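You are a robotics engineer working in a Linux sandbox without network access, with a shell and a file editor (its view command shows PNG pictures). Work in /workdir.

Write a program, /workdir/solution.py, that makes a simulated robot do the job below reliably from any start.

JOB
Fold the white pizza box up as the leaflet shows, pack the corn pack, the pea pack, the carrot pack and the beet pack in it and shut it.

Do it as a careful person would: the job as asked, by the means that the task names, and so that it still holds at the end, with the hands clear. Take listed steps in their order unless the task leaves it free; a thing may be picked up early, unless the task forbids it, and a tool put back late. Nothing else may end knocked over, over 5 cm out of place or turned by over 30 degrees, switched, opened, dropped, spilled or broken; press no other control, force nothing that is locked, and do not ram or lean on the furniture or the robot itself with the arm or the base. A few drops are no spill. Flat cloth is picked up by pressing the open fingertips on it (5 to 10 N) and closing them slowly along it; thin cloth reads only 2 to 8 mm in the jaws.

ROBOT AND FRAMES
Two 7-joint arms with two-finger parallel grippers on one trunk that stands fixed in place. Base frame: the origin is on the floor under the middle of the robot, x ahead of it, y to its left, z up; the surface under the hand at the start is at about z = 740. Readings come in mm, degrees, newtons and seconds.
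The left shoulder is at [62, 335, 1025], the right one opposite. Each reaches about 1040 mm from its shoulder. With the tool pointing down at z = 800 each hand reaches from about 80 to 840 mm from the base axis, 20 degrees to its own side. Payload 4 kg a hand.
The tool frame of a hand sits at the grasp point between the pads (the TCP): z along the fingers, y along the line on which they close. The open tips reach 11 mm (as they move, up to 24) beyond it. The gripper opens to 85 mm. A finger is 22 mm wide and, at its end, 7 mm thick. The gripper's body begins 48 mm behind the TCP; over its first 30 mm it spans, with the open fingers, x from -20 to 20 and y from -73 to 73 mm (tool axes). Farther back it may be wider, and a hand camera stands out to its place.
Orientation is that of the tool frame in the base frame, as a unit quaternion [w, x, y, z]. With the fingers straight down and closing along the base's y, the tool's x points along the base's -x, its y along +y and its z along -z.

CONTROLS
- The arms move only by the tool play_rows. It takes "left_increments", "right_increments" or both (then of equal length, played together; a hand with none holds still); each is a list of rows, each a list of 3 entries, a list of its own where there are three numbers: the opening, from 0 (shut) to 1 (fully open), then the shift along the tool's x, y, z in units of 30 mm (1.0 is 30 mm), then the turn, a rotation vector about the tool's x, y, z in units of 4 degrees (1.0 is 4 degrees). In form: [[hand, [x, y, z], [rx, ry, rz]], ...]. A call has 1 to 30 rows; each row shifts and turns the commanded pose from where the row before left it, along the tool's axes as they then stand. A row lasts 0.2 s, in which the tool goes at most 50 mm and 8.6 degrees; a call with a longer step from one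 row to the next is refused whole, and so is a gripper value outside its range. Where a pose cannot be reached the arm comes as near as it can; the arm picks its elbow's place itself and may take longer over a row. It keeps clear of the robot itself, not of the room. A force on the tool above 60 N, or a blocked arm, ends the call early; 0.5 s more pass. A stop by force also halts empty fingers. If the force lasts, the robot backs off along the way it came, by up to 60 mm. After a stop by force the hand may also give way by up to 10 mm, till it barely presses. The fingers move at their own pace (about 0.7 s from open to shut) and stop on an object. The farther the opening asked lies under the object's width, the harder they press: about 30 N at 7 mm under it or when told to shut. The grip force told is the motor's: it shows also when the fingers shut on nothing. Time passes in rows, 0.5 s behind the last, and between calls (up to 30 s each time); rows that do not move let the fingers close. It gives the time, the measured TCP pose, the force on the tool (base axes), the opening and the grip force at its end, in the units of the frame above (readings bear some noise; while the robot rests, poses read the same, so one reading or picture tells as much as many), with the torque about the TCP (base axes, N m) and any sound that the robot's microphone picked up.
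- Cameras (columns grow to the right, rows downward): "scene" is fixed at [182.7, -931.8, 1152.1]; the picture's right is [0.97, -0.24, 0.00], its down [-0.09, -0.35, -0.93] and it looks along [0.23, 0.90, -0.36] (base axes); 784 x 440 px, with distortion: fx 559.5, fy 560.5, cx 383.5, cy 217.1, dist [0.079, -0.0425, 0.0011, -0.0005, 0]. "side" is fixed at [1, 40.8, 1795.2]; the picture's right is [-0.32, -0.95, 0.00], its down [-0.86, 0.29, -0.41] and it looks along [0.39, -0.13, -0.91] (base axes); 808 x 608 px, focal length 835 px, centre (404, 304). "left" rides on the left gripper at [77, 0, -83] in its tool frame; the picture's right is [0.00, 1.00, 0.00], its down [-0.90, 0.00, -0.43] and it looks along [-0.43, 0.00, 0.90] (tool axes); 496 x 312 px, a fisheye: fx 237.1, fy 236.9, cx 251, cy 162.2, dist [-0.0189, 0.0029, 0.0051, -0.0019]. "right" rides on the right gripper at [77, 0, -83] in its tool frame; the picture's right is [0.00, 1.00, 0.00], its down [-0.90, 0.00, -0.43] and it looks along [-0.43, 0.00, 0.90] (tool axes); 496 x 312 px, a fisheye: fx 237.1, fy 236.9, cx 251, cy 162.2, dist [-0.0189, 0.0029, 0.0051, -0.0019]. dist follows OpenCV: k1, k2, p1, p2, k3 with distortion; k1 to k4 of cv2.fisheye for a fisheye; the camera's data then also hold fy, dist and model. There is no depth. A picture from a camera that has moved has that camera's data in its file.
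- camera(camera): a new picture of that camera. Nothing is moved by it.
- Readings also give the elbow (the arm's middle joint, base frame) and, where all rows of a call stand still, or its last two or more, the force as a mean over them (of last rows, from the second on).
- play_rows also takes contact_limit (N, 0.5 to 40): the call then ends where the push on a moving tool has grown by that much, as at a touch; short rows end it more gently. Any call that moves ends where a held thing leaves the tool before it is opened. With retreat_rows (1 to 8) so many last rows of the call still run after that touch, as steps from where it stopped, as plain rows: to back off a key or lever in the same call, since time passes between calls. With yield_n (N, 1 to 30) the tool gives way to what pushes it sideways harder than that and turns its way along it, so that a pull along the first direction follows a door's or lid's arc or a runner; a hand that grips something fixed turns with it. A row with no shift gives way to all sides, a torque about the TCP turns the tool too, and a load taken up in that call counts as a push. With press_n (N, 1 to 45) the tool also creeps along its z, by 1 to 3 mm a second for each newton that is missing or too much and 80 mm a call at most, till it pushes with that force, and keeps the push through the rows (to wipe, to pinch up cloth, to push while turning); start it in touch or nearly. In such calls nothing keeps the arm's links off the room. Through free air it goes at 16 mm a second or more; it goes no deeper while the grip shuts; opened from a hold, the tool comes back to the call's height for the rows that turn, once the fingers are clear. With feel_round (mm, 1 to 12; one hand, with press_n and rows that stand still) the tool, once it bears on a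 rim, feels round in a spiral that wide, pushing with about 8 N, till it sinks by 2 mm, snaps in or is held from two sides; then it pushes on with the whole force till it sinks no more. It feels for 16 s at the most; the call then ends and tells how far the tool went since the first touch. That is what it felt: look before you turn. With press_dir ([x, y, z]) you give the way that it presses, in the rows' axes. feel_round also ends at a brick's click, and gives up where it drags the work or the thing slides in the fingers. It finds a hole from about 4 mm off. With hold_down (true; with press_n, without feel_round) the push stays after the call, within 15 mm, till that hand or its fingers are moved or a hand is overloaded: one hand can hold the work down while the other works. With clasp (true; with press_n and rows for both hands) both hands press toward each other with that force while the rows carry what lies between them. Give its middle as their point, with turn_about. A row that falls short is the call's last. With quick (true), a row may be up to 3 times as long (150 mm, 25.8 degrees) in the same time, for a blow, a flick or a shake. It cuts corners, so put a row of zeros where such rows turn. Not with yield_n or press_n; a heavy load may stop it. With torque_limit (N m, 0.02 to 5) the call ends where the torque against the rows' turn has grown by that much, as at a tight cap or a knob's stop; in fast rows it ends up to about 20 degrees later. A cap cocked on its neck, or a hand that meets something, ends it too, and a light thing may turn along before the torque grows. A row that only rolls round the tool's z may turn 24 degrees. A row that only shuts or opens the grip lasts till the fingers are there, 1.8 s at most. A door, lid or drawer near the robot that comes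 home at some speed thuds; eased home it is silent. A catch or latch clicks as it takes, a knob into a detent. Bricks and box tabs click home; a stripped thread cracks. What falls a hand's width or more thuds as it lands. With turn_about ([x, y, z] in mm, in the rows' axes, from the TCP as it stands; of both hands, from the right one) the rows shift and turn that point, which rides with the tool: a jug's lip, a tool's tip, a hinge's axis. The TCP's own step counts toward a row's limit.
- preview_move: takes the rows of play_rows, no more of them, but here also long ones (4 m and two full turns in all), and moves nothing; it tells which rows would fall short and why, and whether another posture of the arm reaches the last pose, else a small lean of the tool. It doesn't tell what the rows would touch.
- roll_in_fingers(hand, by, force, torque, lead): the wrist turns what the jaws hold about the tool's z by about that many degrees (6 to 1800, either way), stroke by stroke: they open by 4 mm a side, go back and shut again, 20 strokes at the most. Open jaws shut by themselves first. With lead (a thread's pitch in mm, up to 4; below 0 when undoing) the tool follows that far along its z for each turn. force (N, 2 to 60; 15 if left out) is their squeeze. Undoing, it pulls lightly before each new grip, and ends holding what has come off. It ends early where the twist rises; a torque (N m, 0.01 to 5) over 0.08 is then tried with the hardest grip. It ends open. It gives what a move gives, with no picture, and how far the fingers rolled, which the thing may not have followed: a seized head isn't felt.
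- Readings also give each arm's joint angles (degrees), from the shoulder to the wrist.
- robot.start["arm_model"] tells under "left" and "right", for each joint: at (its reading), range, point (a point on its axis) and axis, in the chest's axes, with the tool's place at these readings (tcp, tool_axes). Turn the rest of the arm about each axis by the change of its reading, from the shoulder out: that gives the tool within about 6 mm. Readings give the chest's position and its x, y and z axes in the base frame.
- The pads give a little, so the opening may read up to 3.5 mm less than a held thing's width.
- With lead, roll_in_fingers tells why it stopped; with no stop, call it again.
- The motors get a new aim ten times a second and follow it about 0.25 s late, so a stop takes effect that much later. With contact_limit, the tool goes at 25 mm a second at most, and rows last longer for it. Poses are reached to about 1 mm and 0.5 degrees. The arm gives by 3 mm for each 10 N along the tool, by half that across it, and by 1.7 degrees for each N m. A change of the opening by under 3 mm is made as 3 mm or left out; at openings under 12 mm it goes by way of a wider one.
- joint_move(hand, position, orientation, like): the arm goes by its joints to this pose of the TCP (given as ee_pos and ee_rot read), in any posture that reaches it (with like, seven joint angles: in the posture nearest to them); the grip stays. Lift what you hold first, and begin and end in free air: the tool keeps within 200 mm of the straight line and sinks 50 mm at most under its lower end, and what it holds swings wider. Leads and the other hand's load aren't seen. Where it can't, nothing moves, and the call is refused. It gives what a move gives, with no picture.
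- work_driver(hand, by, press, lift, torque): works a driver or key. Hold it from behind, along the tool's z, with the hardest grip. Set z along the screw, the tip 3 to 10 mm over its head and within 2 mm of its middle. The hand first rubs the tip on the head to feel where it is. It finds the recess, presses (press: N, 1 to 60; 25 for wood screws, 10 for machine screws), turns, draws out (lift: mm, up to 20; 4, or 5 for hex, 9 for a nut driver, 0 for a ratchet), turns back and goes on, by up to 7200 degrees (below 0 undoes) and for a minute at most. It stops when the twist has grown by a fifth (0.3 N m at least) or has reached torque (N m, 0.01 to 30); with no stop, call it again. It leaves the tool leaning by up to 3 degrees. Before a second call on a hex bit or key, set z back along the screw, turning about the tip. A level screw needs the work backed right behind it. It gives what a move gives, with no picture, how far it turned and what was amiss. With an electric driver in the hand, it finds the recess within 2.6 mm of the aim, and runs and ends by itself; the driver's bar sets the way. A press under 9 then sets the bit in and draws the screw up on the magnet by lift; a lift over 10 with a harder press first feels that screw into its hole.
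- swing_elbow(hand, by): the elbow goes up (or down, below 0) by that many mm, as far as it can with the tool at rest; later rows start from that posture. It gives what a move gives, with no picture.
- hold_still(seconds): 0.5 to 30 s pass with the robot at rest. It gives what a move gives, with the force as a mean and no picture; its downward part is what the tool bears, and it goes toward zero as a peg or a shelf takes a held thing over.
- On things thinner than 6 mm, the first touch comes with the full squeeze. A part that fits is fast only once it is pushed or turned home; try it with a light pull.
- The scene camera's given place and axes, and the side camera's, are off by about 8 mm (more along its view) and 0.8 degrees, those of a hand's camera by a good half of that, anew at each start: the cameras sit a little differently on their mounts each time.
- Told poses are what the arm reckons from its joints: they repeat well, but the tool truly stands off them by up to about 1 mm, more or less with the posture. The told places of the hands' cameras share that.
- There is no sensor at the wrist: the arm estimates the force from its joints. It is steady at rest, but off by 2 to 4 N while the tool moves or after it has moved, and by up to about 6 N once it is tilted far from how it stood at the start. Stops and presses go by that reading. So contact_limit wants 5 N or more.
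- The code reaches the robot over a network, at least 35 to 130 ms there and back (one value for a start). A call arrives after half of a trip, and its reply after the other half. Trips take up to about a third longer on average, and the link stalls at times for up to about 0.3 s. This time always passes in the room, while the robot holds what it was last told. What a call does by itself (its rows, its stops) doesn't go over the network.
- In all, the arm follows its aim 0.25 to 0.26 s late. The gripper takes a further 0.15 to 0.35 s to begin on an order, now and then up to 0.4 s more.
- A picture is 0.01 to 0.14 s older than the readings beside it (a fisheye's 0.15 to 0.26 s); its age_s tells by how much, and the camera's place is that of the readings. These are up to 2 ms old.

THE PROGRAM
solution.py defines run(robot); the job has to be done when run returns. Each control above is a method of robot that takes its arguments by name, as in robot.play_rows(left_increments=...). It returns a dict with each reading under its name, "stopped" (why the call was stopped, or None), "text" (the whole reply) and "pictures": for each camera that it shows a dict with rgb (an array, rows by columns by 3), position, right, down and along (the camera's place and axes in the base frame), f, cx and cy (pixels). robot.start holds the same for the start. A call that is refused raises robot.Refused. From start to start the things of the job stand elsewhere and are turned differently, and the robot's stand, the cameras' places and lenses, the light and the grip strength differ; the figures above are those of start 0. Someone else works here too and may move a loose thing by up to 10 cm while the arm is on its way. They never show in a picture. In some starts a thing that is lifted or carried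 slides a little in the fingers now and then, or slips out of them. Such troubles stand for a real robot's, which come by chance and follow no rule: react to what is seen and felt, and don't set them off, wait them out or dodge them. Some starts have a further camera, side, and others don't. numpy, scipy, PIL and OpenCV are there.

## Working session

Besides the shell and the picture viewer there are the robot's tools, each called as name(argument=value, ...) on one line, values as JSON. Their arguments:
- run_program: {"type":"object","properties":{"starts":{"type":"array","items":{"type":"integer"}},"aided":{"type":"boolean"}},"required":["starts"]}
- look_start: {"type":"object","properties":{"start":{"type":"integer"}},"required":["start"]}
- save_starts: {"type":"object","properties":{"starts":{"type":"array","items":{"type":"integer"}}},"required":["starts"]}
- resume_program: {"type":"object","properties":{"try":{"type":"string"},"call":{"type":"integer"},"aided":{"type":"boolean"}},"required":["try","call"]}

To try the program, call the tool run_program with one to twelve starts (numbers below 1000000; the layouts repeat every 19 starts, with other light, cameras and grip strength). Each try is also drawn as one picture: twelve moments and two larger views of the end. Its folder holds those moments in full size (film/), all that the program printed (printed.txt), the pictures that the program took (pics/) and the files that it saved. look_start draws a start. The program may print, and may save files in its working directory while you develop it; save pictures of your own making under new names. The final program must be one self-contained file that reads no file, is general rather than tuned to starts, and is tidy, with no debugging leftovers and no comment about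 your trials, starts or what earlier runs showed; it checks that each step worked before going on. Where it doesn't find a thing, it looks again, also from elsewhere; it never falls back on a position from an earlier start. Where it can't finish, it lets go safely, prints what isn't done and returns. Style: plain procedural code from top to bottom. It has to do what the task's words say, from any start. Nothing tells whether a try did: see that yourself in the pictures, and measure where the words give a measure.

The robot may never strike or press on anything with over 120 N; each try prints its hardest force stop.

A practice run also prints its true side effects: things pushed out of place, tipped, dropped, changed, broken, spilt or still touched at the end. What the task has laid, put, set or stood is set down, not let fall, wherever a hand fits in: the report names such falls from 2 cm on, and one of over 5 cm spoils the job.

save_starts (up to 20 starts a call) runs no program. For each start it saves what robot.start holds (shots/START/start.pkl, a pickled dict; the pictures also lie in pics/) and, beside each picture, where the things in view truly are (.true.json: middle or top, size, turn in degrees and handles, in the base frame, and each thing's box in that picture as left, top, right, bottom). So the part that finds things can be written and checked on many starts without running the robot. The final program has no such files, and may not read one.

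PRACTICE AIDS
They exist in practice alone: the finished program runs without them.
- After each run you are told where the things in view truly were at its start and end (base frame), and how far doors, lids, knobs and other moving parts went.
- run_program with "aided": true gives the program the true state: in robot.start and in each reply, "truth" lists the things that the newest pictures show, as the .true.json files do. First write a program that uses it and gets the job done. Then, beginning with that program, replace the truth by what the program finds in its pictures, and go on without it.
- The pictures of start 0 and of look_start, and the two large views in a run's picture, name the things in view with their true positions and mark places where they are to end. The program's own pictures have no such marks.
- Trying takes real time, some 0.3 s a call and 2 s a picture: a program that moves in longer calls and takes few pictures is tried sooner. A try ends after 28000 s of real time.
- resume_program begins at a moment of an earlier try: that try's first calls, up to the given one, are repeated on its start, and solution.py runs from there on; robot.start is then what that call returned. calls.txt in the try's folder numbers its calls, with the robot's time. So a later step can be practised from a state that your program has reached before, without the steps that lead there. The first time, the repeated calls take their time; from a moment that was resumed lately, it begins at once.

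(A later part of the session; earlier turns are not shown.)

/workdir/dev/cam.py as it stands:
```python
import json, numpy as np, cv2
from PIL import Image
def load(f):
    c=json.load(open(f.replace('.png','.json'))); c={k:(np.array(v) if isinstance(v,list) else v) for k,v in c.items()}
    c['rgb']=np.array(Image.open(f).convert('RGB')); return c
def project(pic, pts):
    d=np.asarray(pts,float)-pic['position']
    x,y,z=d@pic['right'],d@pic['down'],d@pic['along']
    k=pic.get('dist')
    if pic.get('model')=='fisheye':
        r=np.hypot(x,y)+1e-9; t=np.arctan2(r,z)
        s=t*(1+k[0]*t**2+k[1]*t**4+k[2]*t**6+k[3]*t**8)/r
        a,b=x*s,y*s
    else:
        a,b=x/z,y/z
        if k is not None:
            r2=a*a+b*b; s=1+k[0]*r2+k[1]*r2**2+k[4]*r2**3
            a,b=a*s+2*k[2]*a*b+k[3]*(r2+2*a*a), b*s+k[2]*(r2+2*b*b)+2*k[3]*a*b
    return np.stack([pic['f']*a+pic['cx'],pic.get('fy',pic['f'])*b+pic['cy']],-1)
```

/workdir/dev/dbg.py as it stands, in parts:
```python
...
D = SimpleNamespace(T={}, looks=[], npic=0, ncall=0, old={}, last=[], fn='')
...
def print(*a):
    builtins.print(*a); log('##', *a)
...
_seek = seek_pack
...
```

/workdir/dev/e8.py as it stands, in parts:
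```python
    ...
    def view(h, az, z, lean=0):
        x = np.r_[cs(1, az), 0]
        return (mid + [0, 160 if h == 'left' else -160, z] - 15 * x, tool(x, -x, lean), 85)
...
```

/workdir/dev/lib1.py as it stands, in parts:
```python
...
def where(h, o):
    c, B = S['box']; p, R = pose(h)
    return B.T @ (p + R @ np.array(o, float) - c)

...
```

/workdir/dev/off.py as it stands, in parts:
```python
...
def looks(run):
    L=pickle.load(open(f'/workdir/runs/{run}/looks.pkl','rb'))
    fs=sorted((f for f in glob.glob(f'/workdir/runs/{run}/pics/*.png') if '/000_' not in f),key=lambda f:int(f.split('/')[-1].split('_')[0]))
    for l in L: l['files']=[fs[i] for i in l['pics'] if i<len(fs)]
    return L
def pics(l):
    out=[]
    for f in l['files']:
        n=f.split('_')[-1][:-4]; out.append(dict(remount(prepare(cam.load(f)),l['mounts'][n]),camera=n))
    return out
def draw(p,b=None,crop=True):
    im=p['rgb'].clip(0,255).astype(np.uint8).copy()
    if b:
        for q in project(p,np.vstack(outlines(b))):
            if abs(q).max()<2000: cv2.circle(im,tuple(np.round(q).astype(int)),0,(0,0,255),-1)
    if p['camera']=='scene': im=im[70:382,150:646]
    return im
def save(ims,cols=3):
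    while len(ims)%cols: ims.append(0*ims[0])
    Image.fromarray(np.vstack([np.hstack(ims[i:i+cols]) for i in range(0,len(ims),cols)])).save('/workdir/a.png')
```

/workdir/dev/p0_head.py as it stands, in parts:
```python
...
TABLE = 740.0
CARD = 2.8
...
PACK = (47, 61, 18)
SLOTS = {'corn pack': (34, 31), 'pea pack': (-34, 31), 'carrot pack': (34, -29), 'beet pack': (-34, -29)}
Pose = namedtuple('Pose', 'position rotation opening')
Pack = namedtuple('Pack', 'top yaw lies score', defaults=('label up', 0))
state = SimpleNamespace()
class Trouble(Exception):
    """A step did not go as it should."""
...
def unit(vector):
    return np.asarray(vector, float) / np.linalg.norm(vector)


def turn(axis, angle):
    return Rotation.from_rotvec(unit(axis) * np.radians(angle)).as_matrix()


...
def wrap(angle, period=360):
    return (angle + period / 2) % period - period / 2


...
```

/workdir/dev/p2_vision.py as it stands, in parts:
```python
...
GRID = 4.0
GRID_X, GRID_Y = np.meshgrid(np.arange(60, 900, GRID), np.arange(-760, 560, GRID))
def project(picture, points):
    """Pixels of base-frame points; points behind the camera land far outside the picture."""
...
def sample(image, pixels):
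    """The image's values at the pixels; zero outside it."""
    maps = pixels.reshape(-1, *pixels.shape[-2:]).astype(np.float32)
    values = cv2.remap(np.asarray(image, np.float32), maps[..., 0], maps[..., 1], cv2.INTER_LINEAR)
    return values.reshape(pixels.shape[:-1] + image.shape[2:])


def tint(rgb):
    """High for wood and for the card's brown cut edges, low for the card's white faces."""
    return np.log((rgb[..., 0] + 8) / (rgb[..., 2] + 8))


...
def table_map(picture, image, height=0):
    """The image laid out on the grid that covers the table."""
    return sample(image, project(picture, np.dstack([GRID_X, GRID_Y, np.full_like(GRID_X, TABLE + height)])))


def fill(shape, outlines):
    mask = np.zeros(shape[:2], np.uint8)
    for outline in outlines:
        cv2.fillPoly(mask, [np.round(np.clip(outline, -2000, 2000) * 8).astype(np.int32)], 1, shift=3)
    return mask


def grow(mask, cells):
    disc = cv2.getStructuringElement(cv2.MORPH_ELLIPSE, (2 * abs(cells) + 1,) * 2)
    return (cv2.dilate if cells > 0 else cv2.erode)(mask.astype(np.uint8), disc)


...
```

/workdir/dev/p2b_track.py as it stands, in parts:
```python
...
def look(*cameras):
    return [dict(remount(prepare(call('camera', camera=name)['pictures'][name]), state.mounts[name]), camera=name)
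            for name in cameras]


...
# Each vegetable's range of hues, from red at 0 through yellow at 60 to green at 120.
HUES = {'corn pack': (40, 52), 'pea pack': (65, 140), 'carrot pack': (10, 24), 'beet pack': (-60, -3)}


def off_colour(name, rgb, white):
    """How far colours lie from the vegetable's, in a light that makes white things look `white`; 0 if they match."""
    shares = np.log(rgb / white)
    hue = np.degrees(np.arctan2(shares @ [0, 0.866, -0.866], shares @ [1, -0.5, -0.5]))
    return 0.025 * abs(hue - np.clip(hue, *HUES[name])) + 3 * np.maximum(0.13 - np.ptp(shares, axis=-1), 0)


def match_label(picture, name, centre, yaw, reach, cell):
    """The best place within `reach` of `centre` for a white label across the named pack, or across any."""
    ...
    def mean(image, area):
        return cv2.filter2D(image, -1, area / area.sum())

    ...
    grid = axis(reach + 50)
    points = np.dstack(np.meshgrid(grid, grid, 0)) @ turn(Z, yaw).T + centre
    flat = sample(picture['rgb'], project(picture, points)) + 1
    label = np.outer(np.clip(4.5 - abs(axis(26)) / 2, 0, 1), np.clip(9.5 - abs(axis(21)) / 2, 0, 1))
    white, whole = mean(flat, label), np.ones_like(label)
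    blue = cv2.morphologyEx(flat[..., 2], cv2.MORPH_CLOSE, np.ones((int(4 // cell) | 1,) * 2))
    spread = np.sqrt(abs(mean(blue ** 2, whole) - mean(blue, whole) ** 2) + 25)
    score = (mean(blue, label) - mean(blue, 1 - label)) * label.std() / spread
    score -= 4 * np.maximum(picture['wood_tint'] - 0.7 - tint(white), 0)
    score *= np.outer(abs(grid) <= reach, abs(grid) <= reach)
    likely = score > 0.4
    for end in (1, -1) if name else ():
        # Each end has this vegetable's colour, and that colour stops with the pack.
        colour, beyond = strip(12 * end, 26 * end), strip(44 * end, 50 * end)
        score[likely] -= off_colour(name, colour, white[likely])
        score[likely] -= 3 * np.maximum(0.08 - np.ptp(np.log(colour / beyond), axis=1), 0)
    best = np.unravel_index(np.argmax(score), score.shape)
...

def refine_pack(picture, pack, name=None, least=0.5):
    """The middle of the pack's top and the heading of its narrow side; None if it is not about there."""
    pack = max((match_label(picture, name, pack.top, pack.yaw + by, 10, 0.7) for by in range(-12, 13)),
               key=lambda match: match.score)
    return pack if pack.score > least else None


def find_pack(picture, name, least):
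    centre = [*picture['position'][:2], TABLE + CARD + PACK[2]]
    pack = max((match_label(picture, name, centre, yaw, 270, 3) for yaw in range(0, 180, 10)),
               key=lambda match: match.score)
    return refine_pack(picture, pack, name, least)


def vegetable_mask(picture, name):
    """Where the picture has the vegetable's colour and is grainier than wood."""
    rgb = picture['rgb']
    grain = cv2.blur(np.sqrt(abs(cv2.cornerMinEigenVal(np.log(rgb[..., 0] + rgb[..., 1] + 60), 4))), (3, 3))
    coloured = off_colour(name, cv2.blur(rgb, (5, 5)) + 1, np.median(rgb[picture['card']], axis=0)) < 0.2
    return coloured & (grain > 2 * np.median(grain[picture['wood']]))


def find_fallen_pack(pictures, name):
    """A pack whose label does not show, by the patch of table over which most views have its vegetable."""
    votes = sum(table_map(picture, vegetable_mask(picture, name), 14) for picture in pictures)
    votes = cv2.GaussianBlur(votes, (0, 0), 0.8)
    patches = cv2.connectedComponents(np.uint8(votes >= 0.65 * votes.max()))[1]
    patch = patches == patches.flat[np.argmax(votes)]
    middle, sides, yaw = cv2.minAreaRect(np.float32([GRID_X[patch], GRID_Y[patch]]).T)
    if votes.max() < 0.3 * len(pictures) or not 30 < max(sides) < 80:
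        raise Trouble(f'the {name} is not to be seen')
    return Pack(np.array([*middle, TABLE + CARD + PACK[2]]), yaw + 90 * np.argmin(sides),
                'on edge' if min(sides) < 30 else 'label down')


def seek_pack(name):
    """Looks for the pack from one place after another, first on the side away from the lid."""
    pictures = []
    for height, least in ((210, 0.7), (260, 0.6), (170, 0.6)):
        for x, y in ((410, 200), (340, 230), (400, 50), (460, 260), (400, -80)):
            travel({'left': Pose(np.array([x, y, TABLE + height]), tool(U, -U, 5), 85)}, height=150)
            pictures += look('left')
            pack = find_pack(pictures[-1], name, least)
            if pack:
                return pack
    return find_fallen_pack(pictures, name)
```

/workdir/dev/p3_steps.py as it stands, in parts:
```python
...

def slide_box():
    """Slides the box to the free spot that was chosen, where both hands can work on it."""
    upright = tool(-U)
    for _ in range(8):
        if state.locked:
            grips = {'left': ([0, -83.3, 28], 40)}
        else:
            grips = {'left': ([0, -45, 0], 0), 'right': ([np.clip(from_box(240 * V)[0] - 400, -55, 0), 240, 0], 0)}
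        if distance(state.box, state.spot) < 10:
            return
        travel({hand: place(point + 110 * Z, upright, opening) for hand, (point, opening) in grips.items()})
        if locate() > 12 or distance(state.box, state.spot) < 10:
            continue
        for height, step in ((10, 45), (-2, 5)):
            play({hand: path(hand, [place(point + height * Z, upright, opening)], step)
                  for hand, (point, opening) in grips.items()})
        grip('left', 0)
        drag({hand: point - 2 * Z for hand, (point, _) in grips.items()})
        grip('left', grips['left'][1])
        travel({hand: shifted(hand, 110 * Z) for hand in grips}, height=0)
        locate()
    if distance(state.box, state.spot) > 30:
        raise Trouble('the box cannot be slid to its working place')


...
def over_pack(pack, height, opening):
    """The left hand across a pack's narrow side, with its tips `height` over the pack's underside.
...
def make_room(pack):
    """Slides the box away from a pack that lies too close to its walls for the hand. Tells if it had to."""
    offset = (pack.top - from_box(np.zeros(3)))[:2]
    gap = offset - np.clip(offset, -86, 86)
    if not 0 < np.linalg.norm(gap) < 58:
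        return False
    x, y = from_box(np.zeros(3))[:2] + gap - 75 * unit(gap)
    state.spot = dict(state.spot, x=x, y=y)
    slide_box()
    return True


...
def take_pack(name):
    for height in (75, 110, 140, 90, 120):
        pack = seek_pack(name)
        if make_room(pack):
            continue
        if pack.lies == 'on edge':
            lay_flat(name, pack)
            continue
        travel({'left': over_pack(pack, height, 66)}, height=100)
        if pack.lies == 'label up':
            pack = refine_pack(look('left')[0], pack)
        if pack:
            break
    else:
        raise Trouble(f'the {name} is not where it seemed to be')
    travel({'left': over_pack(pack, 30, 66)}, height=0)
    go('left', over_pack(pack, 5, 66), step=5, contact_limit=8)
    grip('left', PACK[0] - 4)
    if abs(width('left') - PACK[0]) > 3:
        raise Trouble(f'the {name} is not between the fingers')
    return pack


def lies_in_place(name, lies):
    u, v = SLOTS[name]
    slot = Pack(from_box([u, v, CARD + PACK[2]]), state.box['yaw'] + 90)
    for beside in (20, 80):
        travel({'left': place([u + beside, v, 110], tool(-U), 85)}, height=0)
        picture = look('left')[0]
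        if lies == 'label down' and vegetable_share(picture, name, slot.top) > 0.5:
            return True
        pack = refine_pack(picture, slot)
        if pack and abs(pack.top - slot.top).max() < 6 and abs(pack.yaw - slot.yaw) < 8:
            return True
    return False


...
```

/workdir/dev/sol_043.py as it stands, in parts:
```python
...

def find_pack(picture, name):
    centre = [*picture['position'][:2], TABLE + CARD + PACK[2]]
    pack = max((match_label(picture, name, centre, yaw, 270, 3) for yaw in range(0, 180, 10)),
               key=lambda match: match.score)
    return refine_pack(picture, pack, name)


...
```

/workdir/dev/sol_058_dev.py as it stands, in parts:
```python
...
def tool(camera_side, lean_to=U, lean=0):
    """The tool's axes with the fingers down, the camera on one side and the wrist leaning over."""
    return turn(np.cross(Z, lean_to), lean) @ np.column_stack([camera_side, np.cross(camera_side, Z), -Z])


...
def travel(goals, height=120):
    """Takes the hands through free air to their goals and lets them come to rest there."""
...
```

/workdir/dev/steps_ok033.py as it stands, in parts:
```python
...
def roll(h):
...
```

View /workdir/a.png

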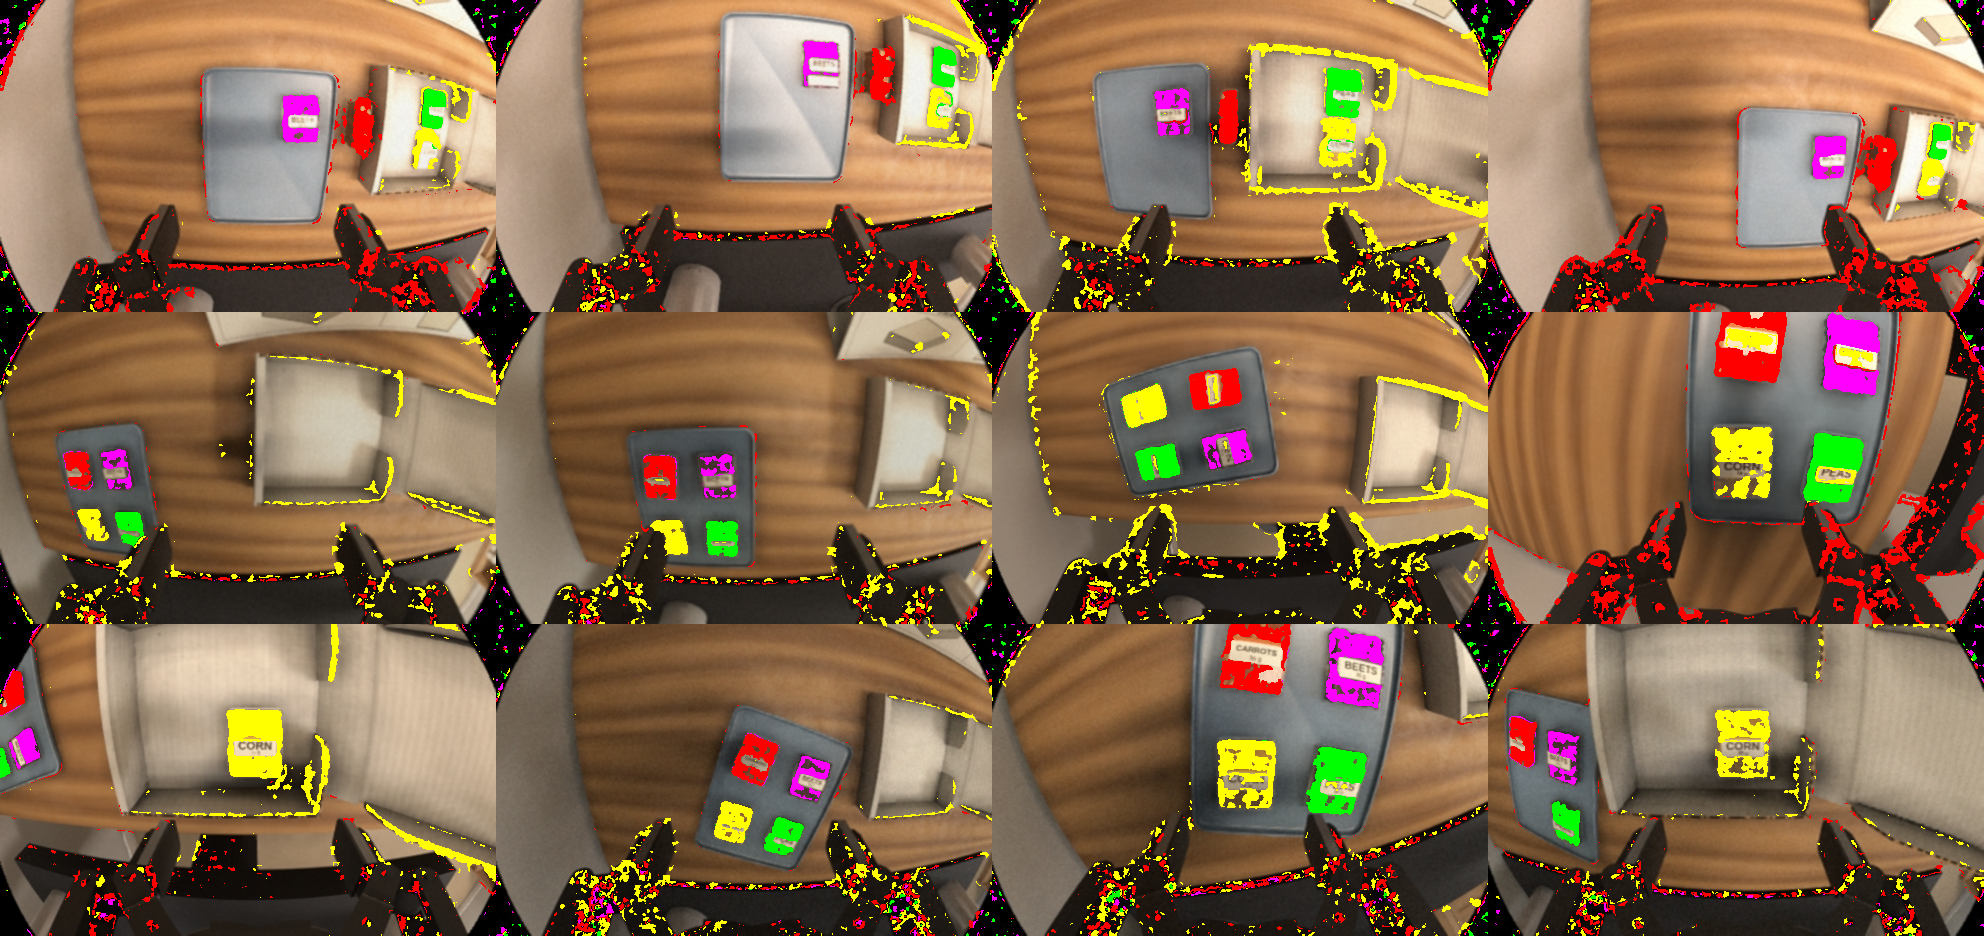

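```bash
cd /workdir && for d in runs/058_* runs/049_* runs/04[234]_*; do n=$(grep -c 'PACK.*None None' $d/log.txt); [ $n -gt 0 ] && echo $d $n; done
python3 - <<'E'
p='/workdir/dev/p2b_track.py'
s=open(p).read()
a=s.index('def vegetable_mask'); b=s.index('def seek_pack')
s=s[:a]+'''def vegetable_mask(picture, name):
    """Where the picture has the vegetable's colour and is grainier than wood."""
    rgb = picture['rgb']
    grain = cv2.blur(np.sqrt(abs(cv2.cornerMinEigenVal(np.sqrt(rgb[..., 0] + rgb[..., 1]), 4))), (3, 3))
    coloured = off_colour(name, cv2.blur(rgb, (5, 5)) + 1, np.median(rgb[picture['card']], axis=0)) < 0.1
    return coloured & (grain > 2.5 * np.median(grain[picture['wood']]))


def match_outline(views, centre, yaw, lies):
    """The best place near `centre` for a pack that lies so; each view is a line of sight and a table map."""
    corners = (np.indices((2, 2, 2)).reshape(3, 8).T - [0.5, 0.5, 0]) * STANCES[lies] @ turn(Z, yaw).T - PACK[2] * Z
    score = np.where(np.hypot(GRID_X - centre[0], GRID_Y - centre[1]) < 35, 0, -np.inf)
    for sight, seen in views:
        shadow = np.float32(corners - corners[:, 2:] * sight / sight[2])[:, :2] / GRID + 15
        score = score + cv2.filter2D(seen - 0.35, -1, fill((31, 31), [cv2.convexHull(shadow)]))
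    cell = np.argmax(score)
    return Pack(np.array([GRID_X.flat[cell], GRID_Y.flat[cell], centre[2]]), yaw, lies, score.max())


def find_fallen_pack(pictures, name):
    """A pack whose label does not show: where most pictures have its vegetable, as the steepest ones outline it."""
    maps = [table_map(picture, vegetable_mask(picture, name), CARD + PACK[2]) for picture in pictures]
    cell = np.argmax(cv2.blur(sum(maps), (7, 7)))
    centre = np.array([GRID_X.flat[cell], GRID_Y.flat[cell], TABLE + CARD + PACK[2]])
    views = [(unit(centre - picture['position']), seen) for picture, seen in zip(pictures, maps)]
    steepest = sorted(views, key=lambda view: view[0][2])[:2]
    pack = max((match_outline(steepest, centre, yaw, lies) for yaw in range(0, 180, 5) for lies in STANCES),
               key=lambda match: match.score)
    return pack if pack.score > 40 else None


'''+s[b:]
s=s.replace("""'beet pack': (-60, -3)}
""","""'beet pack': (-60, -3)}
STANCES = {'flat': PACK, 'on its side': PACK[::-1], 'on its end': np.roll(PACK, 1)}
""")
open(p,'w').write(s)
E
cat > dev/tedge.py <<'E'
exec(open('/workdir/dev/off.py').read())
for run,sl in (('060_start209',slice(3,7)),('060_start209',slice(79,84)),('057_start123',slice(0,6))):
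    L=looks(run)[sl]; P=[pics(l)[-1] for l in L]
    for n in SLOTS:
        t0=time.time();p=find_fallen_pack(P,n); t=L[-1]['T'][n]
        print(n,p and (p.lies,(p.top-t['centre'])[:2],round(wrap(p.yaw-t['yaw'],180)),round(p.score)),round(time.time()-t0,1))
L=looks('060_start209')
print(find_pack(pics(L[84])[-1],'carrot pack',0.6))
E
python3 dev/tedge.py
```

```text
runs/058_start205 2
runs/058_start206 1
runs/058_start208 1
runs/049_start118 1
runs/049_start120 1
runs/049_start123 2
runs/049_start125 1
runs/042_start13 2
runs/042_start15 2
runs/043_start113 3
runs/043_start116 1
corn pack ('flat', array([ 0., -3.]), -10, 75) 0.8
pea pack ('on its side', array([1., 6.]), -5, 117) 0.7
carrot pack ('on its side', array([ 1., -2.]), 1, 98) 0.7
beet pack ('on its end', array([ 2., 11.]), -6, 52) 0.7
corn pack ('flat', array([ 0., -1.]), 6, 151) 0.7
pea pack ('flat', array([ 1., -2.]), -5, 128) 0.7
carrot pack ('on its side', array([ 1., -2.]), 1, 67) 0.8
beet pack ('on its end', array([-1.,  7.]), 11, 43) 0.7
corn pack ('on its end', array([12., -6.]), 56, 114) 0.7
pea pack ('on its end', array([15., -4.]), -89, 110) 0.7
carrot pack ('on its end', array([ 4., -7.]), 8, 100) 0.7
beet pack None 0.8
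Pack(top=array([588.06, -16.6 , 760.8 ]), yaw=81, lies='label up', score=np.float64(0.6744812940734365))
```

```bash
cd /workdir && python3 - <<'E'
p='/workdir/dev/p2b_track.py'
s=open(p).read()
s=s.replace("""views = [(unit(centre - picture['position']), seen) for picture, seen in zip(pictures, maps)]""",
"""views = [(unit(centre - picture['position']), grow(grow(seen > 0.3, 3), -3)) for picture, seen in zip(pictures, maps)]""")
s=s.replace("grain > 2.5 *","grain > 2.2 *")
open(p,'w').write(s)
E
cat > dev/tedge.py <<'E'
exec(open('/workdir/dev/off.py').read())
ims=[]
for run,sl in (('060_start209',slice(3,7)),('060_start209',slice(79,84)),('057_start123',slice(0,2))):
    L=looks(run)[sl]; P=[pics(l)[-1] for l in L]
    for n in SLOTS:
        t0=time.time();p=find_fallen_pack(P,n); t=L[-1]['T'][n]
        print(n,p and (p.lies,(p.top-t['centre'])[:2],round(wrap(p.yaw-t['yaw'],180)),round(p.score)),round(time.time()-t0,1))
for run in sorted(glob.glob('/workdir/runs/058*')):
    L=[l for l in looks(run.split('/')[-1]) if l['kind']=='pack'][:1]; P=[pics(l)[-1] for l in L]*2
    out=[]
    for n in SLOTS:
        p=find_fallen_pack(P,n); t=p and refine_pack(P[0],p)
        out.append(p and (p.lies,t and (p.top-t.top)[:2].round().tolist(),t and p.yaw-t.yaw,round(p.score)))
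    print(run[-3:],out)
L=looks('060_start209'); p=pics(L[84])[-1]; im=draw(p); cv2.circle(im,tuple(project(p,np.array([588,-16.6,760.8])).astype(int)),12,(255,0,0),1); save([im],1)
E
python3 dev/tedge.py
```

```text
corn pack ('flat', array([ 0., -7.]), 0, 207) 0.7
pea pack ('on its side', array([-3.,  6.]), -5, 183) 0.7
carrot pack ('on its side', array([ 1., -2.]), 1, 175) 0.7
beet pack ('on its end', array([2., 7.]), 4, 132) 0.7
corn pack ('flat', array([-4., -5.]), 16, 288) 0.7
pea pack ('flat', array([1., 2.]), -5, 192) 0.7
carrot pack ('on its side', array([1., 2.]), 6, 86) 0.8
beet pack ('on its end', array([-1.,  7.]), 11, 120) 0.7
corn pack ('flat', array([-4., 10.]), -89, 152) 0.6
pea pack ('on its end', array([11., -8.]), 81, 160) 0.7
carrot pack ('on its end', array([ 4., -7.]), 3, 196) 0.6
beet pack ('on its end', array([-1., -5.]), 7, 124) 0.7
200 [('on its side', [7.0, 3.0], -3, 197), ('on its end', [6.0, 6.0], 1, 170), ('on its side', None, None, 470), None]
201 [('on its end', None, None, 182), ('on its end', [11.0, 4.0], -12, 167), ('flat', [1.0, -2.0], -2, 170), ('on its end', [5.0, 4.0], -4, 163)]
202 [('flat', [-1.0, -3.0], 1, 194), ('on its end', [8.0, -5.0], -5, 198), None, ('on its end', [9.0, -0.0], 7, 170)]
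203 [('flat', [-6.0, -1.0], 10, 176), ('flat', [-7.0, 1.0], -5, 164), ('flat', None, None, 206), ('on its end', None, None, 140)]
204 [('flat', None, None, 180), ('on its end', [8.0, -8.0], -12, 163), ('on its side', None, None, 309), ('on its end', [3.0, -1.0], 4, 151)]
205 [('on its end', [1.0, 9.0], -4, 175), ('flat', [-6.0, -1.0], -9, 136), ('flat', None, None, 266), ('on its end', None, None, 133)]
206 [('flat', [-1.0, -2.0], -6, 194), ('flat', [-6.0, -3.0], -8, 164), ('on its side', None, None, 195), ('on its end', None, None, 151)]
207 [('flat', [-3.0, 1.0], -2, 180), ('on its end', [7.0, -2.0], -8, 161), ('flat', [1.0, -4.0], 1, 184), ('on its end', [6.0, 5.0], -7, 160)]
208 [('flat', [1.0, -4.0], -2, 180), ('flat', [-2.0, 1.0], 12, 166), ('flat', None, None, 85), ('on its end', [7.0, 1.0], 4, 155)]
209 [('flat', [6.0, 3.0], 4, 181), ('on its end', [8.0, 5.0], -12, 180), ('flat', [-2.0, 4.0], 12, 170), ('on its end', [3.0, 6.0], -10, 153)]
```

View /workdir/a.png

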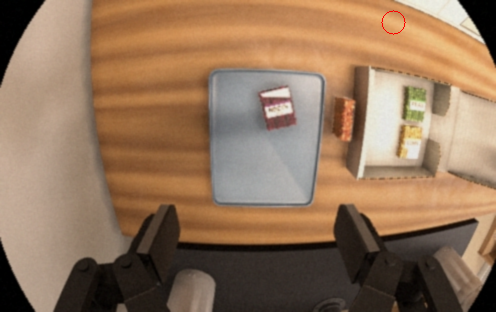

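```bash
cd /workdir && python3 - <<'E'
p='/workdir/dev/p2b_track.py'
s=open(p).read()
a=s.index('def match_outline')
s=s[:a]+'''def match_outline(picture, name, centre, lies):
    """The best place near `centre`, in a picture from right above, for a pack that lies so."""
    narrow, long, height = PACK if lies == 'flat' else PACK[::-1]
    seen = grow(grow(table_map(picture, vegetable_mask(picture, name), height) > 0.3, 2), -2) - 0.35
    near = np.hypot(GRID_X - centre[0], GRID_Y - centre[1]) < 40
    shapes = [cv2.boxPoints(((15, 15), (narrow / GRID - 1, long / GRID - 1), yaw)) for yaw in range(0, 180, 5)]
    scores = np.array([cv2.filter2D(seen, -1, fill((31, 31), [shape])) * near for shape in shapes])
    step, row, column = np.unravel_index(np.argmax(scores), scores.shape)
    return Pack(np.array([GRID_X[row, column], GRID_Y[row, column], centre[2]]), 5 * step, lies, scores.max())


def find_fallen_pack(pictures, name):
    """A pack whose label does not show: it is looked for where most of the pictures have its vegetable."""
    votes = sum(table_map(picture, vegetable_mask(picture, name), PACK[2]) for picture in pictures)
    cell = np.argmax(cv2.blur(votes, (7, 7)))
    centre = np.array([GRID_X.flat[cell], GRID_Y.flat[cell], TABLE + CARD + PACK[2]])
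    travel({'left': Pose(np.array([max(290, centre[0] - 70), centre[1], TABLE + 150]), tool(U, -U, 5), 85)})
    above = look('left')[0]
    pack = max((match_outline(above, name, centre, lies) for lies in ('flat', 'on edge')), key=lambda match: match.score)
    if pack.score < 20:
        raise Trouble(f'the {name} is not to be seen')
    return pack


def seek_pack(name, height):
    """Looks for the pack from one place after another, first on the side away from the lid."""
    pictures = []
    for x, y in ((410, 200), (340, 230), (400, 50), (460, 260), (400, -80)):
        travel({'left': Pose(np.array([x, y, TABLE + height]), tool(U, -U, 5), 85)}, height=150)
        pictures += look('left')
        pack = find_pack(pictures[-1], name)
        if pack:
            return pack
    return find_fallen_pack(pictures, name)
'''
s=s.replace("""STANCES = {'flat': PACK, 'on its side': PACK[::-1], 'on its end': np.roll(PACK, 1)}
""","")
s=s.replace("def find_pack(picture, name, least):","def find_pack(picture, name):").replace("return refine_pack(picture, pack, name, least)","return refine_pack(picture, pack, name, 0.7)")
open(p,'w').write(s)
E
cat > dev/tlabel.py <<'E'
exec(open('/workdir/dev/off.py').read())
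def lab(p,top,yaw):
    g=np.dstack(np.meshgrid(np.arange(-17,18,2.),np.arange(-7,8,2.),0))@turn(Z,yaw).T+top
    return p['wood_tint']-tint(sample(p['rgb'],project(p,g)).mean((0,1))+1)
for run in sorted(glob.glob('/workdir/runs/058*')+glob.glob('/workdir/runs/049*')):
    out=[]
    for l in looks(run.split('/')[-1]):
        if l['kind']!='pack' or not l['files']: continue
        p=pics(l)[-1]; n=l['near']
        n=n[0] if isinstance(n[0],tuple) else n
        try: k=refine_pack(p,Pack(np.array(n[0],float),float(n[1])))
        except Exception as e: print(n); raise
        if k: out.append('%s%.2f'%(l['name'][:2],lab(p,k.top,k.yaw)))
    print(run[-12:],*out)
L=looks('060_start209'); p=pics(L[84])[-1]; print(lab(p,np.array([588,-16.6,760.8]),81))
E
python3 dev/tlabel.py
```

```text
(namespace(score=np.float64(0.7813838907492066), top=array([408.35, 158.89, 760.8 ]), yaw=20), 'corn pack', 0.7)Traceback (most recent call last):
  File "/workdir/dev/tlabel.py", line 11, in <module>
    try: k=refine_pack(p,Pack(np.array(n[0],float),float(n[1])))
                              ~~~~~~~~^^^^^^^^^^^^
TypeError: float() argument must be a string or a real number, not 'types.SimpleNamespace'
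```

```bash
cd /workdir && cat > dev/tlabel.py <<'E'
exec(open('/workdir/dev/off.py').read())
def lab(p,top,yaw):
    g=np.dstack(np.meshgrid(np.arange(-17,18,2.),np.arange(-7,8,2.),0))@turn(Z,yaw).T+top
    return p['wood_tint']-tint(sample(p['rgb'],project(p,g)).mean((0,1))+1)
for run in sorted(glob.glob('/workdir/runs/058*')+glob.glob('/workdir/runs/049*')):
    out=[]
    for l in looks(run.split('/')[-1]):
        if l['kind']!='pack' or not l['files']: continue
        p=pics(l)[-1]; n=l['near']
        n=Pack(n[0].top,n[0].yaw) if hasattr(n[0],'top') else Pack(np.array(n[0],float),n[1])
        k=match_label(p,None,n.top,n.yaw,10,0.7)
        if k.score>0.5: out.append('%s%.2f'%(l['name'][:2],lab(p,k.top,k.yaw)))
    print(run[-12:],*out)
L=looks('060_start209'); p=pics(L[84])[-1]; print(lab(p,np.array([588,-16.6,760.8]),81))
E
python3 dev/tlabel.py
```

```text
049_start118 co0.46 co0.53 co0.53 pe0.54 pe0.56 pe0.57 pe0.50 ca0.47 ca0.56 ca0.51 be0.50 be0.57 be0.52
049_start119 co0.42 co0.50 co0.51 pe0.49 pe0.55 pe0.53 ca0.41 ca0.50 ca0.53 be0.49 be0.55 be0.56
049_start120 co0.38 co0.52 co0.53 pe0.46 pe0.48 pe0.55 pe0.54 ca0.43 ca0.54 ca0.44 ca0.55 ca0.54 be0.49 be0.57 be0.55
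049_start121 co0.45 co0.50 co0.52 pe0.50 pe0.57 pe0.49 pe0.57 pe0.56 ca0.43 ca0.51 ca0.54 be0.48 be0.57 be0.58
049_start123 co0.38 co0.37 co0.40 co0.49
049_start125 co0.40 co0.50 co0.51 pe0.50 pe0.53 pe0.54 ca0.45 ca0.44 ca0.50 ca0.50 be0.54 be0.56 be0.56
049_start128 co0.41 co0.49 co0.63 pe0.46 pe0.57 pe0.54 ca0.47 ca0.49 ca0.58 be0.51 be0.57 be0.56
058_start200 co0.43 co0.51 co0.52 pe0.52 pe0.56 pe0.55 ca0.44 ca0.51 ca0.53 be0.51 be0.57 be0.57
058_start201 co0.41 co0.50 co0.52 pe0.50 pe0.56 pe0.55 ca0.44 ca0.53 ca0.53 be0.53 be0.57 be0.58
058_start202 co0.45 co0.54 co0.53 pe0.51 pe0.56 pe0.53 ca0.51 ca0.52 ca0.52 be0.52 be0.55 be0.56
058_start203 co0.41 co0.48 co0.47 pe0.47 pe0.51 pe0.48 ca0.42 ca0.48 ca0.40 ca0.47 ca0.48 be0.46 be0.53 be0.52
058_start204 co0.39 co0.50 co0.52 pe0.47 pe0.56 pe0.50 ca0.43 ca0.49 ca0.51 be0.51 be0.55 be0.53
058_start205 co0.52 co0.57 co0.55 co0.52 pe0.57 pe0.58 pe0.54 ca0.54 ca0.57 ca0.53 be0.54 be0.57 be0.57
058_start206 co0.50 co0.49 co0.52 co0.50 pe0.52 pe0.56 pe0.50 ca0.49 ca0.56 ca0.52 be0.54 be0.59 be0.54
058_start207 co0.45 co0.53 co0.52 pe0.55 pe0.59 pe0.51 ca0.49 ca0.54 ca0.50 be0.53 be0.59 be0.55
058_start208 co0.40 co0.51 co0.50 pe0.47 pe0.55 pe0.47 ca0.47 ca0.50 ca0.52 ca0.50 be0.48 be0.56 be0.50
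058_start209 co0.46 co0.52 co0.53 pe0.59 pe0.57 pe0.53 ca0.46 ca0.53 ca0.54 be0.63 be0.55 be0.56
0.16969013
```

```bash
cd /workdir && python3 - <<'E'
p='/workdir/dev/p2b_track.py'
s=open(p).read()
s=s.replace("score -= 4 * np.maximum(picture['wood_tint'] - 0.7 - tint(white), 0)","score -= 4 * np.maximum(abs(picture['wood_tint'] - 0.48 - tint(white)) - 0.22, 0)")
s=s.replace("""    pack = max((match_outline(above, name, centre, lies) for lies in ('flat', 'on edge')), key=lambda match: match.score)
""","""    pack = best_of(match_outline(above, name, centre, lies) for lies in ('flat', 'on edge'))
""")
s=s.replace("""    pack = max((match_label(picture, name, pack.top, pack.yaw + by, 10, 0.7) for by in range(-12, 13)),
               key=lambda match: match.score)
""","""    pack = best_of(match_label(picture, name, pack.top, pack.yaw + by, 10, 0.7) for by in range(-12, 13))
""")
s=s.replace("""    pack = max((match_label(picture, name, centre, yaw, 270, 3) for yaw in range(0, 180, 10)),
               key=lambda match: match.score)
""","""    pack = best_of(match_label(picture, name, centre, yaw, 270, 3) for yaw in range(0, 180, 10))
""")
s=s.replace('''def refine_pack(''','''def best_of(packs):
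    return max(packs, key=lambda pack: pack.score)


def refine_pack(''')
open(p,'w').write(s)
p='/workdir/dev/p3_steps.py'
s=open(p).read()
s=s.replace("""    for height in (75, 110, 140, 90, 120):
        pack = seek_pack(name)
""","""    for far, close in ((210, 75), (260, 110), (170, 140), (235, 90), (190, 120)):
        pack = seek_pack(name, far)
""").replace("travel({'left': over_pack(pack, height, 66)}, height=100)","travel({'left': over_pack(pack, close, 66)}, height=100)")
s=s.replace("if lies == 'label down' and","if lies != 'label up' and")
open(p,'w').write(s)
p='/workdir/dev/dbg.py'
s=open(p).read()
s=s.replace("def seek_pack(name):\n    D.name = name; p = _seek(name)","def seek_pack(name, h):\n    D.name = name; p = _seek(name, h)")
open(p,'w').write(s)
E
sed -n 1,24p runs/060_start209/log.txt | cut -c1-150; sed -n 474,492p runs/060_start209/calls.txt; head -3 runs/060_start209/calls.txt
```

```text
477 777s seek_pack:4 L tip 14,-241,201 F -0,0,-1 w85.3 FS=90 NS=90 FFE=90 FBE=88 NBE=89 FRW=89 WT=90 IW=90 BW=40 FW=96 NW=96 FLAP=56 box=423,-42/180/t
  PACK 0 carrot pack 430.6,219.5/86 s0.87 err -1.4,0.5/1 
479 781s take_pack:5 L tip -8,-261,81 F 1,1,-1 w66.0  
  PACK 1 carrot pack 429.9,219.6/85 s0.77 err -2.1,0.6/0 
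481 783s take_pack:11 L tip -6,-262,37 F 1,0,-1 w66.0  
482 784s take_pack:12 L tip -6,-261,12 F -0,-0,-1 w66.0  
483 786s take_pack:13 L tip -7,-262,8 F -0,0,-1 w46.8  
484 788s run:12 L tip 0,-135,76 F 0,0,0 w46.8 carr=424,92,821/-80/0 
485 791s run:13 L tip 0,-135,79 F 0,1,0 w60.1 box=423,-43/180/t0 carr=427,70,763/89/90 
## DROP 0 -135 10 -> [  -3.9 -112.3   23. ] 89.0 90
486 792s let_go:10 R tip 2,320,250 F 0,2,1 w85.3  
487 795s let_go:10 L tip -1,-135,182 F 1,1,-1 w60.1  
488 796s overview:5 L tip -0,-135,241 F 0,1,-0 w60.1  
489 797s overview:5 R tip 2,320,250 F 0,2,1 w85.3  
490 799s overview:8 L tip 14,-84,261 F 2,0,0 w60.1 q 46,15,0,96,10,62,-49  
491 800s overview:8 R tip 15,235,270 F 0,3,0 w85.3 q 8,-0,-2,113,2,55,-12  
492 802s overview:9 L tip 16,-85,269 F 1,0,-0 w85.3 R tip 15,235,269 F 0,3,0 w85.3  
  LOOK 2 423.4,-41.4/179.6 moved 1.6  err 0.4,1.6/-0.4   (0.2s) 
  SPOT 420.0 -44.0 mounts [-2.7 -0.2 -0.2 -0.3 -0.1 -0.1] [ 2.4  1.7  0.3 -0.2  0.  -0.2] [ 1.3  4.3  3.7  0.4 -0.5 -0.3]
496 805s seek_pack:4 L tip 14,-242,199 F 1,1,-1 w85.3  
  PACK 3 carrot pack None None 
498 808s seek_pack:4 L tip 85,-270,199 F -0,0,-1 w85.3  
  PACK 4 carrot pack None None 
500 812s seek_pack:4 L tip 22,-91,199 F 0,1,-1 w85.3  
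474 770.9 s play_rows
475 772.5 s play_rows
476 774.2 s play_rows
477 777.0 s play_rows
478 777.1 s camera
479 780.6 s play_rows
480 780.7 s camera
481 782.6 s play_rows
482 784.2 s play_rows
483 786.0 s play_rows
484 788.3 s play_rows
485 790.9 s play_rows
486 791.7 s play_rows
487 794.9 s play_rows
488 796.1 s play_rows
489 797.2 s play_rows
490 798.6 s joint_move
491 800.4 s joint_move
492 801.8 s play_rows
1 1.2 s play_rows
2 2.4 s play_rows
3 9.9 s joint_move
```

```bash
cd /workdir && python3 - <<'E'
p='/workdir/dev/p3_steps.py'
s=open(p).read()
s=s.replace('''def slide_box():
    """Slides the box to the free spot that was chosen, where both hands can work on it."""''','''def slide_box(u=0):
    """Slides the box to the free spot that was chosen; once its front wall is locked, by that wall at `u`."""''')
s=s.replace("grips = {'left': ([0, -83.3, 28], 40)}","grips = {'left': ([u, -83.3, 28], 40)}")
s=s.replace("""    state.spot = dict(state.spot, x=x, y=y)
    slide_box()
""","""    state.spot = dict(state.spot, x=x, y=y)
    slide_box(np.copysign(56, offset[0]))
""")
open(p,'w').write(s)
E
./rs 060_start209 485 "spot = dict(x=420, y=-45, yaw=180)
for name in ('carrot pack','beet pack'):
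    do_step(partial(put_pack_in, name), spot, name=='carrot pack')
    print('ok', *[to_box(np.array(D.T[n]['centre'])).round() for n in SLOTS])
do_step(shut_lid, spot, False)"
```

```text
1303 solution.py
```

resume_program(try="060_start209", call=485, aided=true)

```text
start 209: the program crashed; ended at 805 s after 12 calls; force stops 0; side effects: carrots pack was dropped, not set down; carrot pack was let fall 6 cm into its place; picture: runs/061_start209/film.png
truly, at the start (base frame, mm): white pizza box middle [387.0, -125.0, 741.0], turned -173.0 degrees; corn pack middle [336.0, 221.0, 753.0], turned -88.0 degrees; white pizza box inside top [387.0, -127.0, 743.0], turned -173.0 degrees; pea pack middle [334.0, 143.0, 753.0], turned -93.0 degrees; carrot pack middle [432.0, 219.0, 753.0], turned -95.0 degrees; beet pack middle [430.0, 141.0, 753.0], turned -89.0 degrees; box folding leaflet middle [701.0, -128.0, 873.0], turned -91.0 degrees; white pizza box left side middle [493.0, -112.0, 741.0], turned to -0.0 degrees (shut 90.0, open 0.0); white pizza box left back ear middle [507.0, -222.0, 741.0], turned to 0.0 degrees (shut 90.0, open 0.0); white pizza box left front ear middle [478.0, 0.0, 741.0], turned to -0.0 degrees (shut 90.0, open 0.0); white pizza box back wall middle [401.0, -236.0, 741.0], turned to -0.0 degrees (shut 90.0, open 0.0); white pizza box left lid wing middle [511.0, -333.0, 741.0], turned to 0.0 degrees (shut 90.0, open 0.0); white pizza box front wall middle [373.0, -14.0, 741.0], turned to -0.0 degrees (shut 90.0, open 0.0); white pizza box wall top middle [369.0, 14.0, 741.0], turned to -0.0 degrees (shut 90.0, open 0.0); white pizza box lid middle [415.0, -342.0, 741.0], turned to 0.0 degrees (shut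 90.0, open 0.0); white pizza box right side middle [281.0, -139.0, 741.0], turned to -0.0 degrees (shut 90.0, open 0.0)
truly, at the end (base frame, mm): white pizza box middle [423.0, -43.0, 741.0], turned 180.0 degrees; corn pack middle [392.0, -73.0, 752.0], turned -90.0 degrees; white pizza box inside top [423.0, -44.0, 743.0], turned 180.0 degrees; pea pack middle [459.0, -74.0, 752.0], turned -90.0 degrees; carrot pack middle [427.0, 70.0, 763.0], turned 89.0 degrees; beet pack middle [430.0, 141.0, 753.0], turned -89.0 degrees; white pizza box lid flap middle [422.0, -290.0, 899.0], turned to 55.8 degrees (shut 90.0, open 0.0); white pizza box right lid wing middle [347.0, -219.0, 843.0], turned to 96.2 degrees (shut 90.0, open 0.0); white pizza box lid middle [422.0, -230.0, 826.0], turned to -0.2 degrees (shut 90.0, open 0.0); white pizza box left lid wing middle [497.0, -220.0, 843.0], turned to 96.3 degrees (shut 90.0, open 0.0); pack tray middle [383.0, 181.0, 745.0], turned -91.0 degrees; white pizza box wall top middle [424.0, 41.0, 792.0], turned to 89.6 degrees (shut 90.0, open 0.0); white pizza box front wall middle [424.0, 44.0, 767.0], turned to 89.4 degrees (shut 90.0, open 0.0); white pizza box inner wall middle [424.0, 37.0, 767.0], turned to 89.6 degrees (shut 90.0, open 0.0); white pizza box left front ear middle [476.0, 41.0, 767.0], turned to 89.6 degrees (shut 90.0, open 0.0); white pizza box back wall middle [422.0, -148.0, 758.0], turned to 40.3 degrees (shut 90.0, open 0.0)
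truly, parts that move: white pizza box left side turns from 90 (shut) to 0 (open) degrees: -0 at the start, -0 to 89.8 on the way, 89.8 at the end; white pizza box left back ear turns from 90 (shut) to 0 (open) degrees: 0 at the start, 0 to 88.5 on the way, 88.5 at the end; white pizza box left front ear turns from 90 (shut) to 0 (open) degrees: -0 at the start, -0 to 89.6 on the way, 89.6 at the end; white pizza box back wall turns from 90 (shut) to 0 (open) degrees: -0 at the start, -0 to 40.3 on the way, 40.3 at the end; white pizza box left lid wing turns from 90 (shut) to 0 (open) degrees: 0 at the start, 0 to 96.3 on the way, 96.3 at the end; white pizza box front wall turns from 90 (shut) to 0 (open) degrees: -0 at the start, -0 to 89.4 on the way, 89.4 at the end; white pizza box wall top turns from 90 (shut) to 0 (open) degrees: -0 at the start, -0 to 89.6 on the way, 89.6 at the end; white pizza box lid turns from 90 (shut) to 0 (open) degrees: 0 at the start, -0.2 to 0 on the way, -0.2 at the end
Traceback (most recent call last):
  File "solution.py", line 1301, in run
    do_step(partial(put_pack_in, name), spot, name=='carrot pack')
    ~~~~~~~^^^^^^^^^^^^^^^^^^^^^^^^^^^^^^^^^^^^^^^^^^^^^^^^^^^^^^^
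  File "solution.py", line 1176, in do_step
    return work()
  File "solution.py", line 1095, in put_pack_in
    pack = take_pack(name)
  File "solution.py", line 1052, in take_pack
    pack = seek_pack(name, far)
  File "solution.py", line 1278, in seek_pack
    D.name = name; p = _seek(name, h)
                       ~~~~~^^^^^^^^^
  File "solution.py", line 651, in seek_pack
    pack = find_pack(pictures[-1], name)
  File "solution.py", line 610, in find_pack
    return refine_pack(picture, pack, name, 0.7)
  File "solution.py", line 1283, in refine_pack
    keep('pack', name=name, before=dict(state.box), near=(near, *a))
    ~~~~^^^^^^^^^^^^^^^^^^^^^^^^^^^^^^^^^^^^^^^^^^^^^^^^^^^^^^^^^^^^
  File "solution.py", line 1261, in keep
    pickle.dump(D.looks, open('looks.pkl', 'wb'))
    ~~~~~~~~~~~^^^^^^^^^^^^^^^^^^^^^^^^^^^^^^^^^^
_pickle.PicklingError: Can't pickle <class '<run_path>.Pack'>: import of module '<run_path>' failed
```

```bash
cd /workdir && ./lg 209 | grep -v 'overview\|shut_lid\|seek_pack' | cut -c1-170
```

```text
486 792s let_go:10 R tip 2,320,250 F 0,2,0 w85.3 FS=90 NS=90 FFE=90 FRW=89 WT=90 IW=90 NW=96 FLAP=56 box=423,-43/180/t0 corn=392,-73,752/-90/0 pea =459,-74,752/-90/0 carr
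487 795s let_go:10 L tip -0,-135,182 F 1,0,-1 w60.1 FW=96 
  LOOK 0 423.5,-41.5/179.7 moved 1.5  err 0.5,1.5/-0.3   (0.2s) 
  SPOT 420.0 -44.0 mounts [-2.7 -0.2 -0.2 -0.3 -0.1 -0.1] [ 2.4  1.7  0.3 -0.2  0.  -0.2] [ 1.3  4.3  3.7  0.4 -0.5 -0.3]
```

```bash
cd /workdir && sed -i 's/near=(near, \*a))/near=(SimpleNamespace(**near._asdict()), *a))/' dev/dbg.py && ./mk _rs.py
```

```text
1303 solution.py
```

resume_program(try="060_start209", call=485, aided=true)

```text
start 209: the program ran to its end; ended at 1118 s after 208 calls; force stops 0; side effects: none; picture: runs/062_start209/film.png
truly, at the start (base frame, mm): white pizza box middle [387.0, -125.0, 741.0], turned -173.0 degrees; corn pack middle [336.0, 221.0, 753.0], turned -88.0 degrees; white pizza box inside top [387.0, -127.0, 743.0], turned -173.0 degrees; pea pack middle [334.0, 143.0, 753.0], turned -93.0 degrees; carrot pack middle [432.0, 219.0, 753.0], turned -95.0 degrees; beet pack middle [430.0, 141.0, 753.0], turned -89.0 degrees; box folding leaflet middle [701.0, -128.0, 873.0], turned -91.0 degrees; white pizza box left side middle [493.0, -112.0, 741.0], turned to -0.0 degrees (shut 90.0, open 0.0); white pizza box left back ear middle [507.0, -222.0, 741.0], turned to 0.0 degrees (shut 90.0, open 0.0); white pizza box left front ear middle [478.0, 0.0, 741.0], turned to -0.0 degrees (shut 90.0, open 0.0); white pizza box back wall middle [401.0, -236.0, 741.0], turned to -0.0 degrees (shut 90.0, open 0.0); white pizza box left lid wing middle [511.0, -333.0, 741.0], turned to 0.0 degrees (shut 90.0, open 0.0); white pizza box front wall middle [373.0, -14.0, 741.0], turned to -0.0 degrees (shut 90.0, open 0.0); white pizza box wall top middle [369.0, 14.0, 741.0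], turned to -0.0 degrees (shut 90.0, open 0.0); white pizza box lid middle [415.0, -342.0, 741.0], turned to 0.0 degrees (shut 90.0, open 0.0); white pizza box right side middle [281.0, -139.0, 741.0], turned to -0.0 degrees (shut 90.0, open 0.0)
truly, at the end (base frame, mm): white pizza box middle [420.0, -117.0, 741.0], turned -179.0 degrees; corn pack middle [389.0, -152.0, 752.0], turned -89.0 degrees; white pizza box inside top [420.0, -119.0, 743.0], turned -179.0 degrees; pea pack middle [456.0, -150.0, 752.0], turned -89.0 degrees; carrot pack middle [384.0, -87.0, 752.0], turned 94.0 degrees; beet pack middle [456.0, -87.0, 752.0], turned -88.0 degrees; white pizza box wall top middle [419.0, -34.0, 792.0], turned to 83.0 degrees (shut 90.0, open 0.0); white pizza box lid middle [420.0, -124.0, 789.0], turned to 94.0 degrees (shut 90.0, open 0.0); white pizza box inner wall middle [419.0, -37.0, 768.0], turned to 96.1 degrees (shut 90.0, open 0.0); white pizza box front wall middle [419.0, -30.0, 767.0], turned to 89.5 degrees (shut 90.0, open 0.0); white pizza box lid flap middle [419.0, -42.0, 766.0], turned to 85.8 degrees (shut 90.0, open 0.0); white pizza box right lid wing middle [345.0, -122.0, 770.0], turned to 95.7 degrees (shut 90.0, open 0.0); white pizza box right side middle [339.0, -118.0, 767.0], turned to 89.7 degrees (shut 90.0, open 0.0); white pizza box left lid wing middle [495.0, -121.0, 770.0], turned to 95.8 degrees (shut 90.0, open 0.0); white pizza box left side middle [502.0, -116.0, 767.0], turned to 89.7 degrees (shut 90.0, open 0.0); white pizza box back wall middle [421.0, -205.0, 767.0], turned to 87.6 degrees (shut 90.0, open 0.0)
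truly, parts that move: white pizza box left side turns from 90 (shut) to 0 (open) degrees: -0 at the start, -0 to 89.8 on the way, 89.7 at the end; white pizza box left back ear turns from 90 (shut) to 0 (open) degrees: 0 at the start, 0 to 92.3 on the way, 89.4 at the end; white pizza box left front ear turns from 90 (shut) to 0 (open) degrees: -0 at the start, -0 to 90 on the way, 89.6 at the end; white pizza box back wall turns from 90 (shut) to 0 (open) degrees: -0 at the start, -0 to 90.6 on the way, 87.6 at the end; white pizza box left lid wing turns from 90 (shut) to 0 (open) degrees: 0 at the start, 0 to 96.3 on the way, 95.8 at the end; white pizza box front wall turns from 90 (shut) to 0 (open) degrees: -0 at the start, -0 to 90.5 on the way, 89.5 at the end; white pizza box wall top turns from 90 (shut) to 0 (open) degrees: -0 at the start, -0 to 89.6 on the way, 83 at the end; white pizza box lid turns from 90 (shut) to 0 (open) degrees: 0 at the start, -0.7 to 94 on the way, 94 at the end
Setback: the carrot pack is not between the fingers
ok [32. 36. 12.] [-35.  32.  12.] [ 36. -29.  12.] [  -9. -255.   13.]
ok [31. 36. 12.] [-36.  34.  12.] [ 35. -29.  12.] [-36. -29.  12.]
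```

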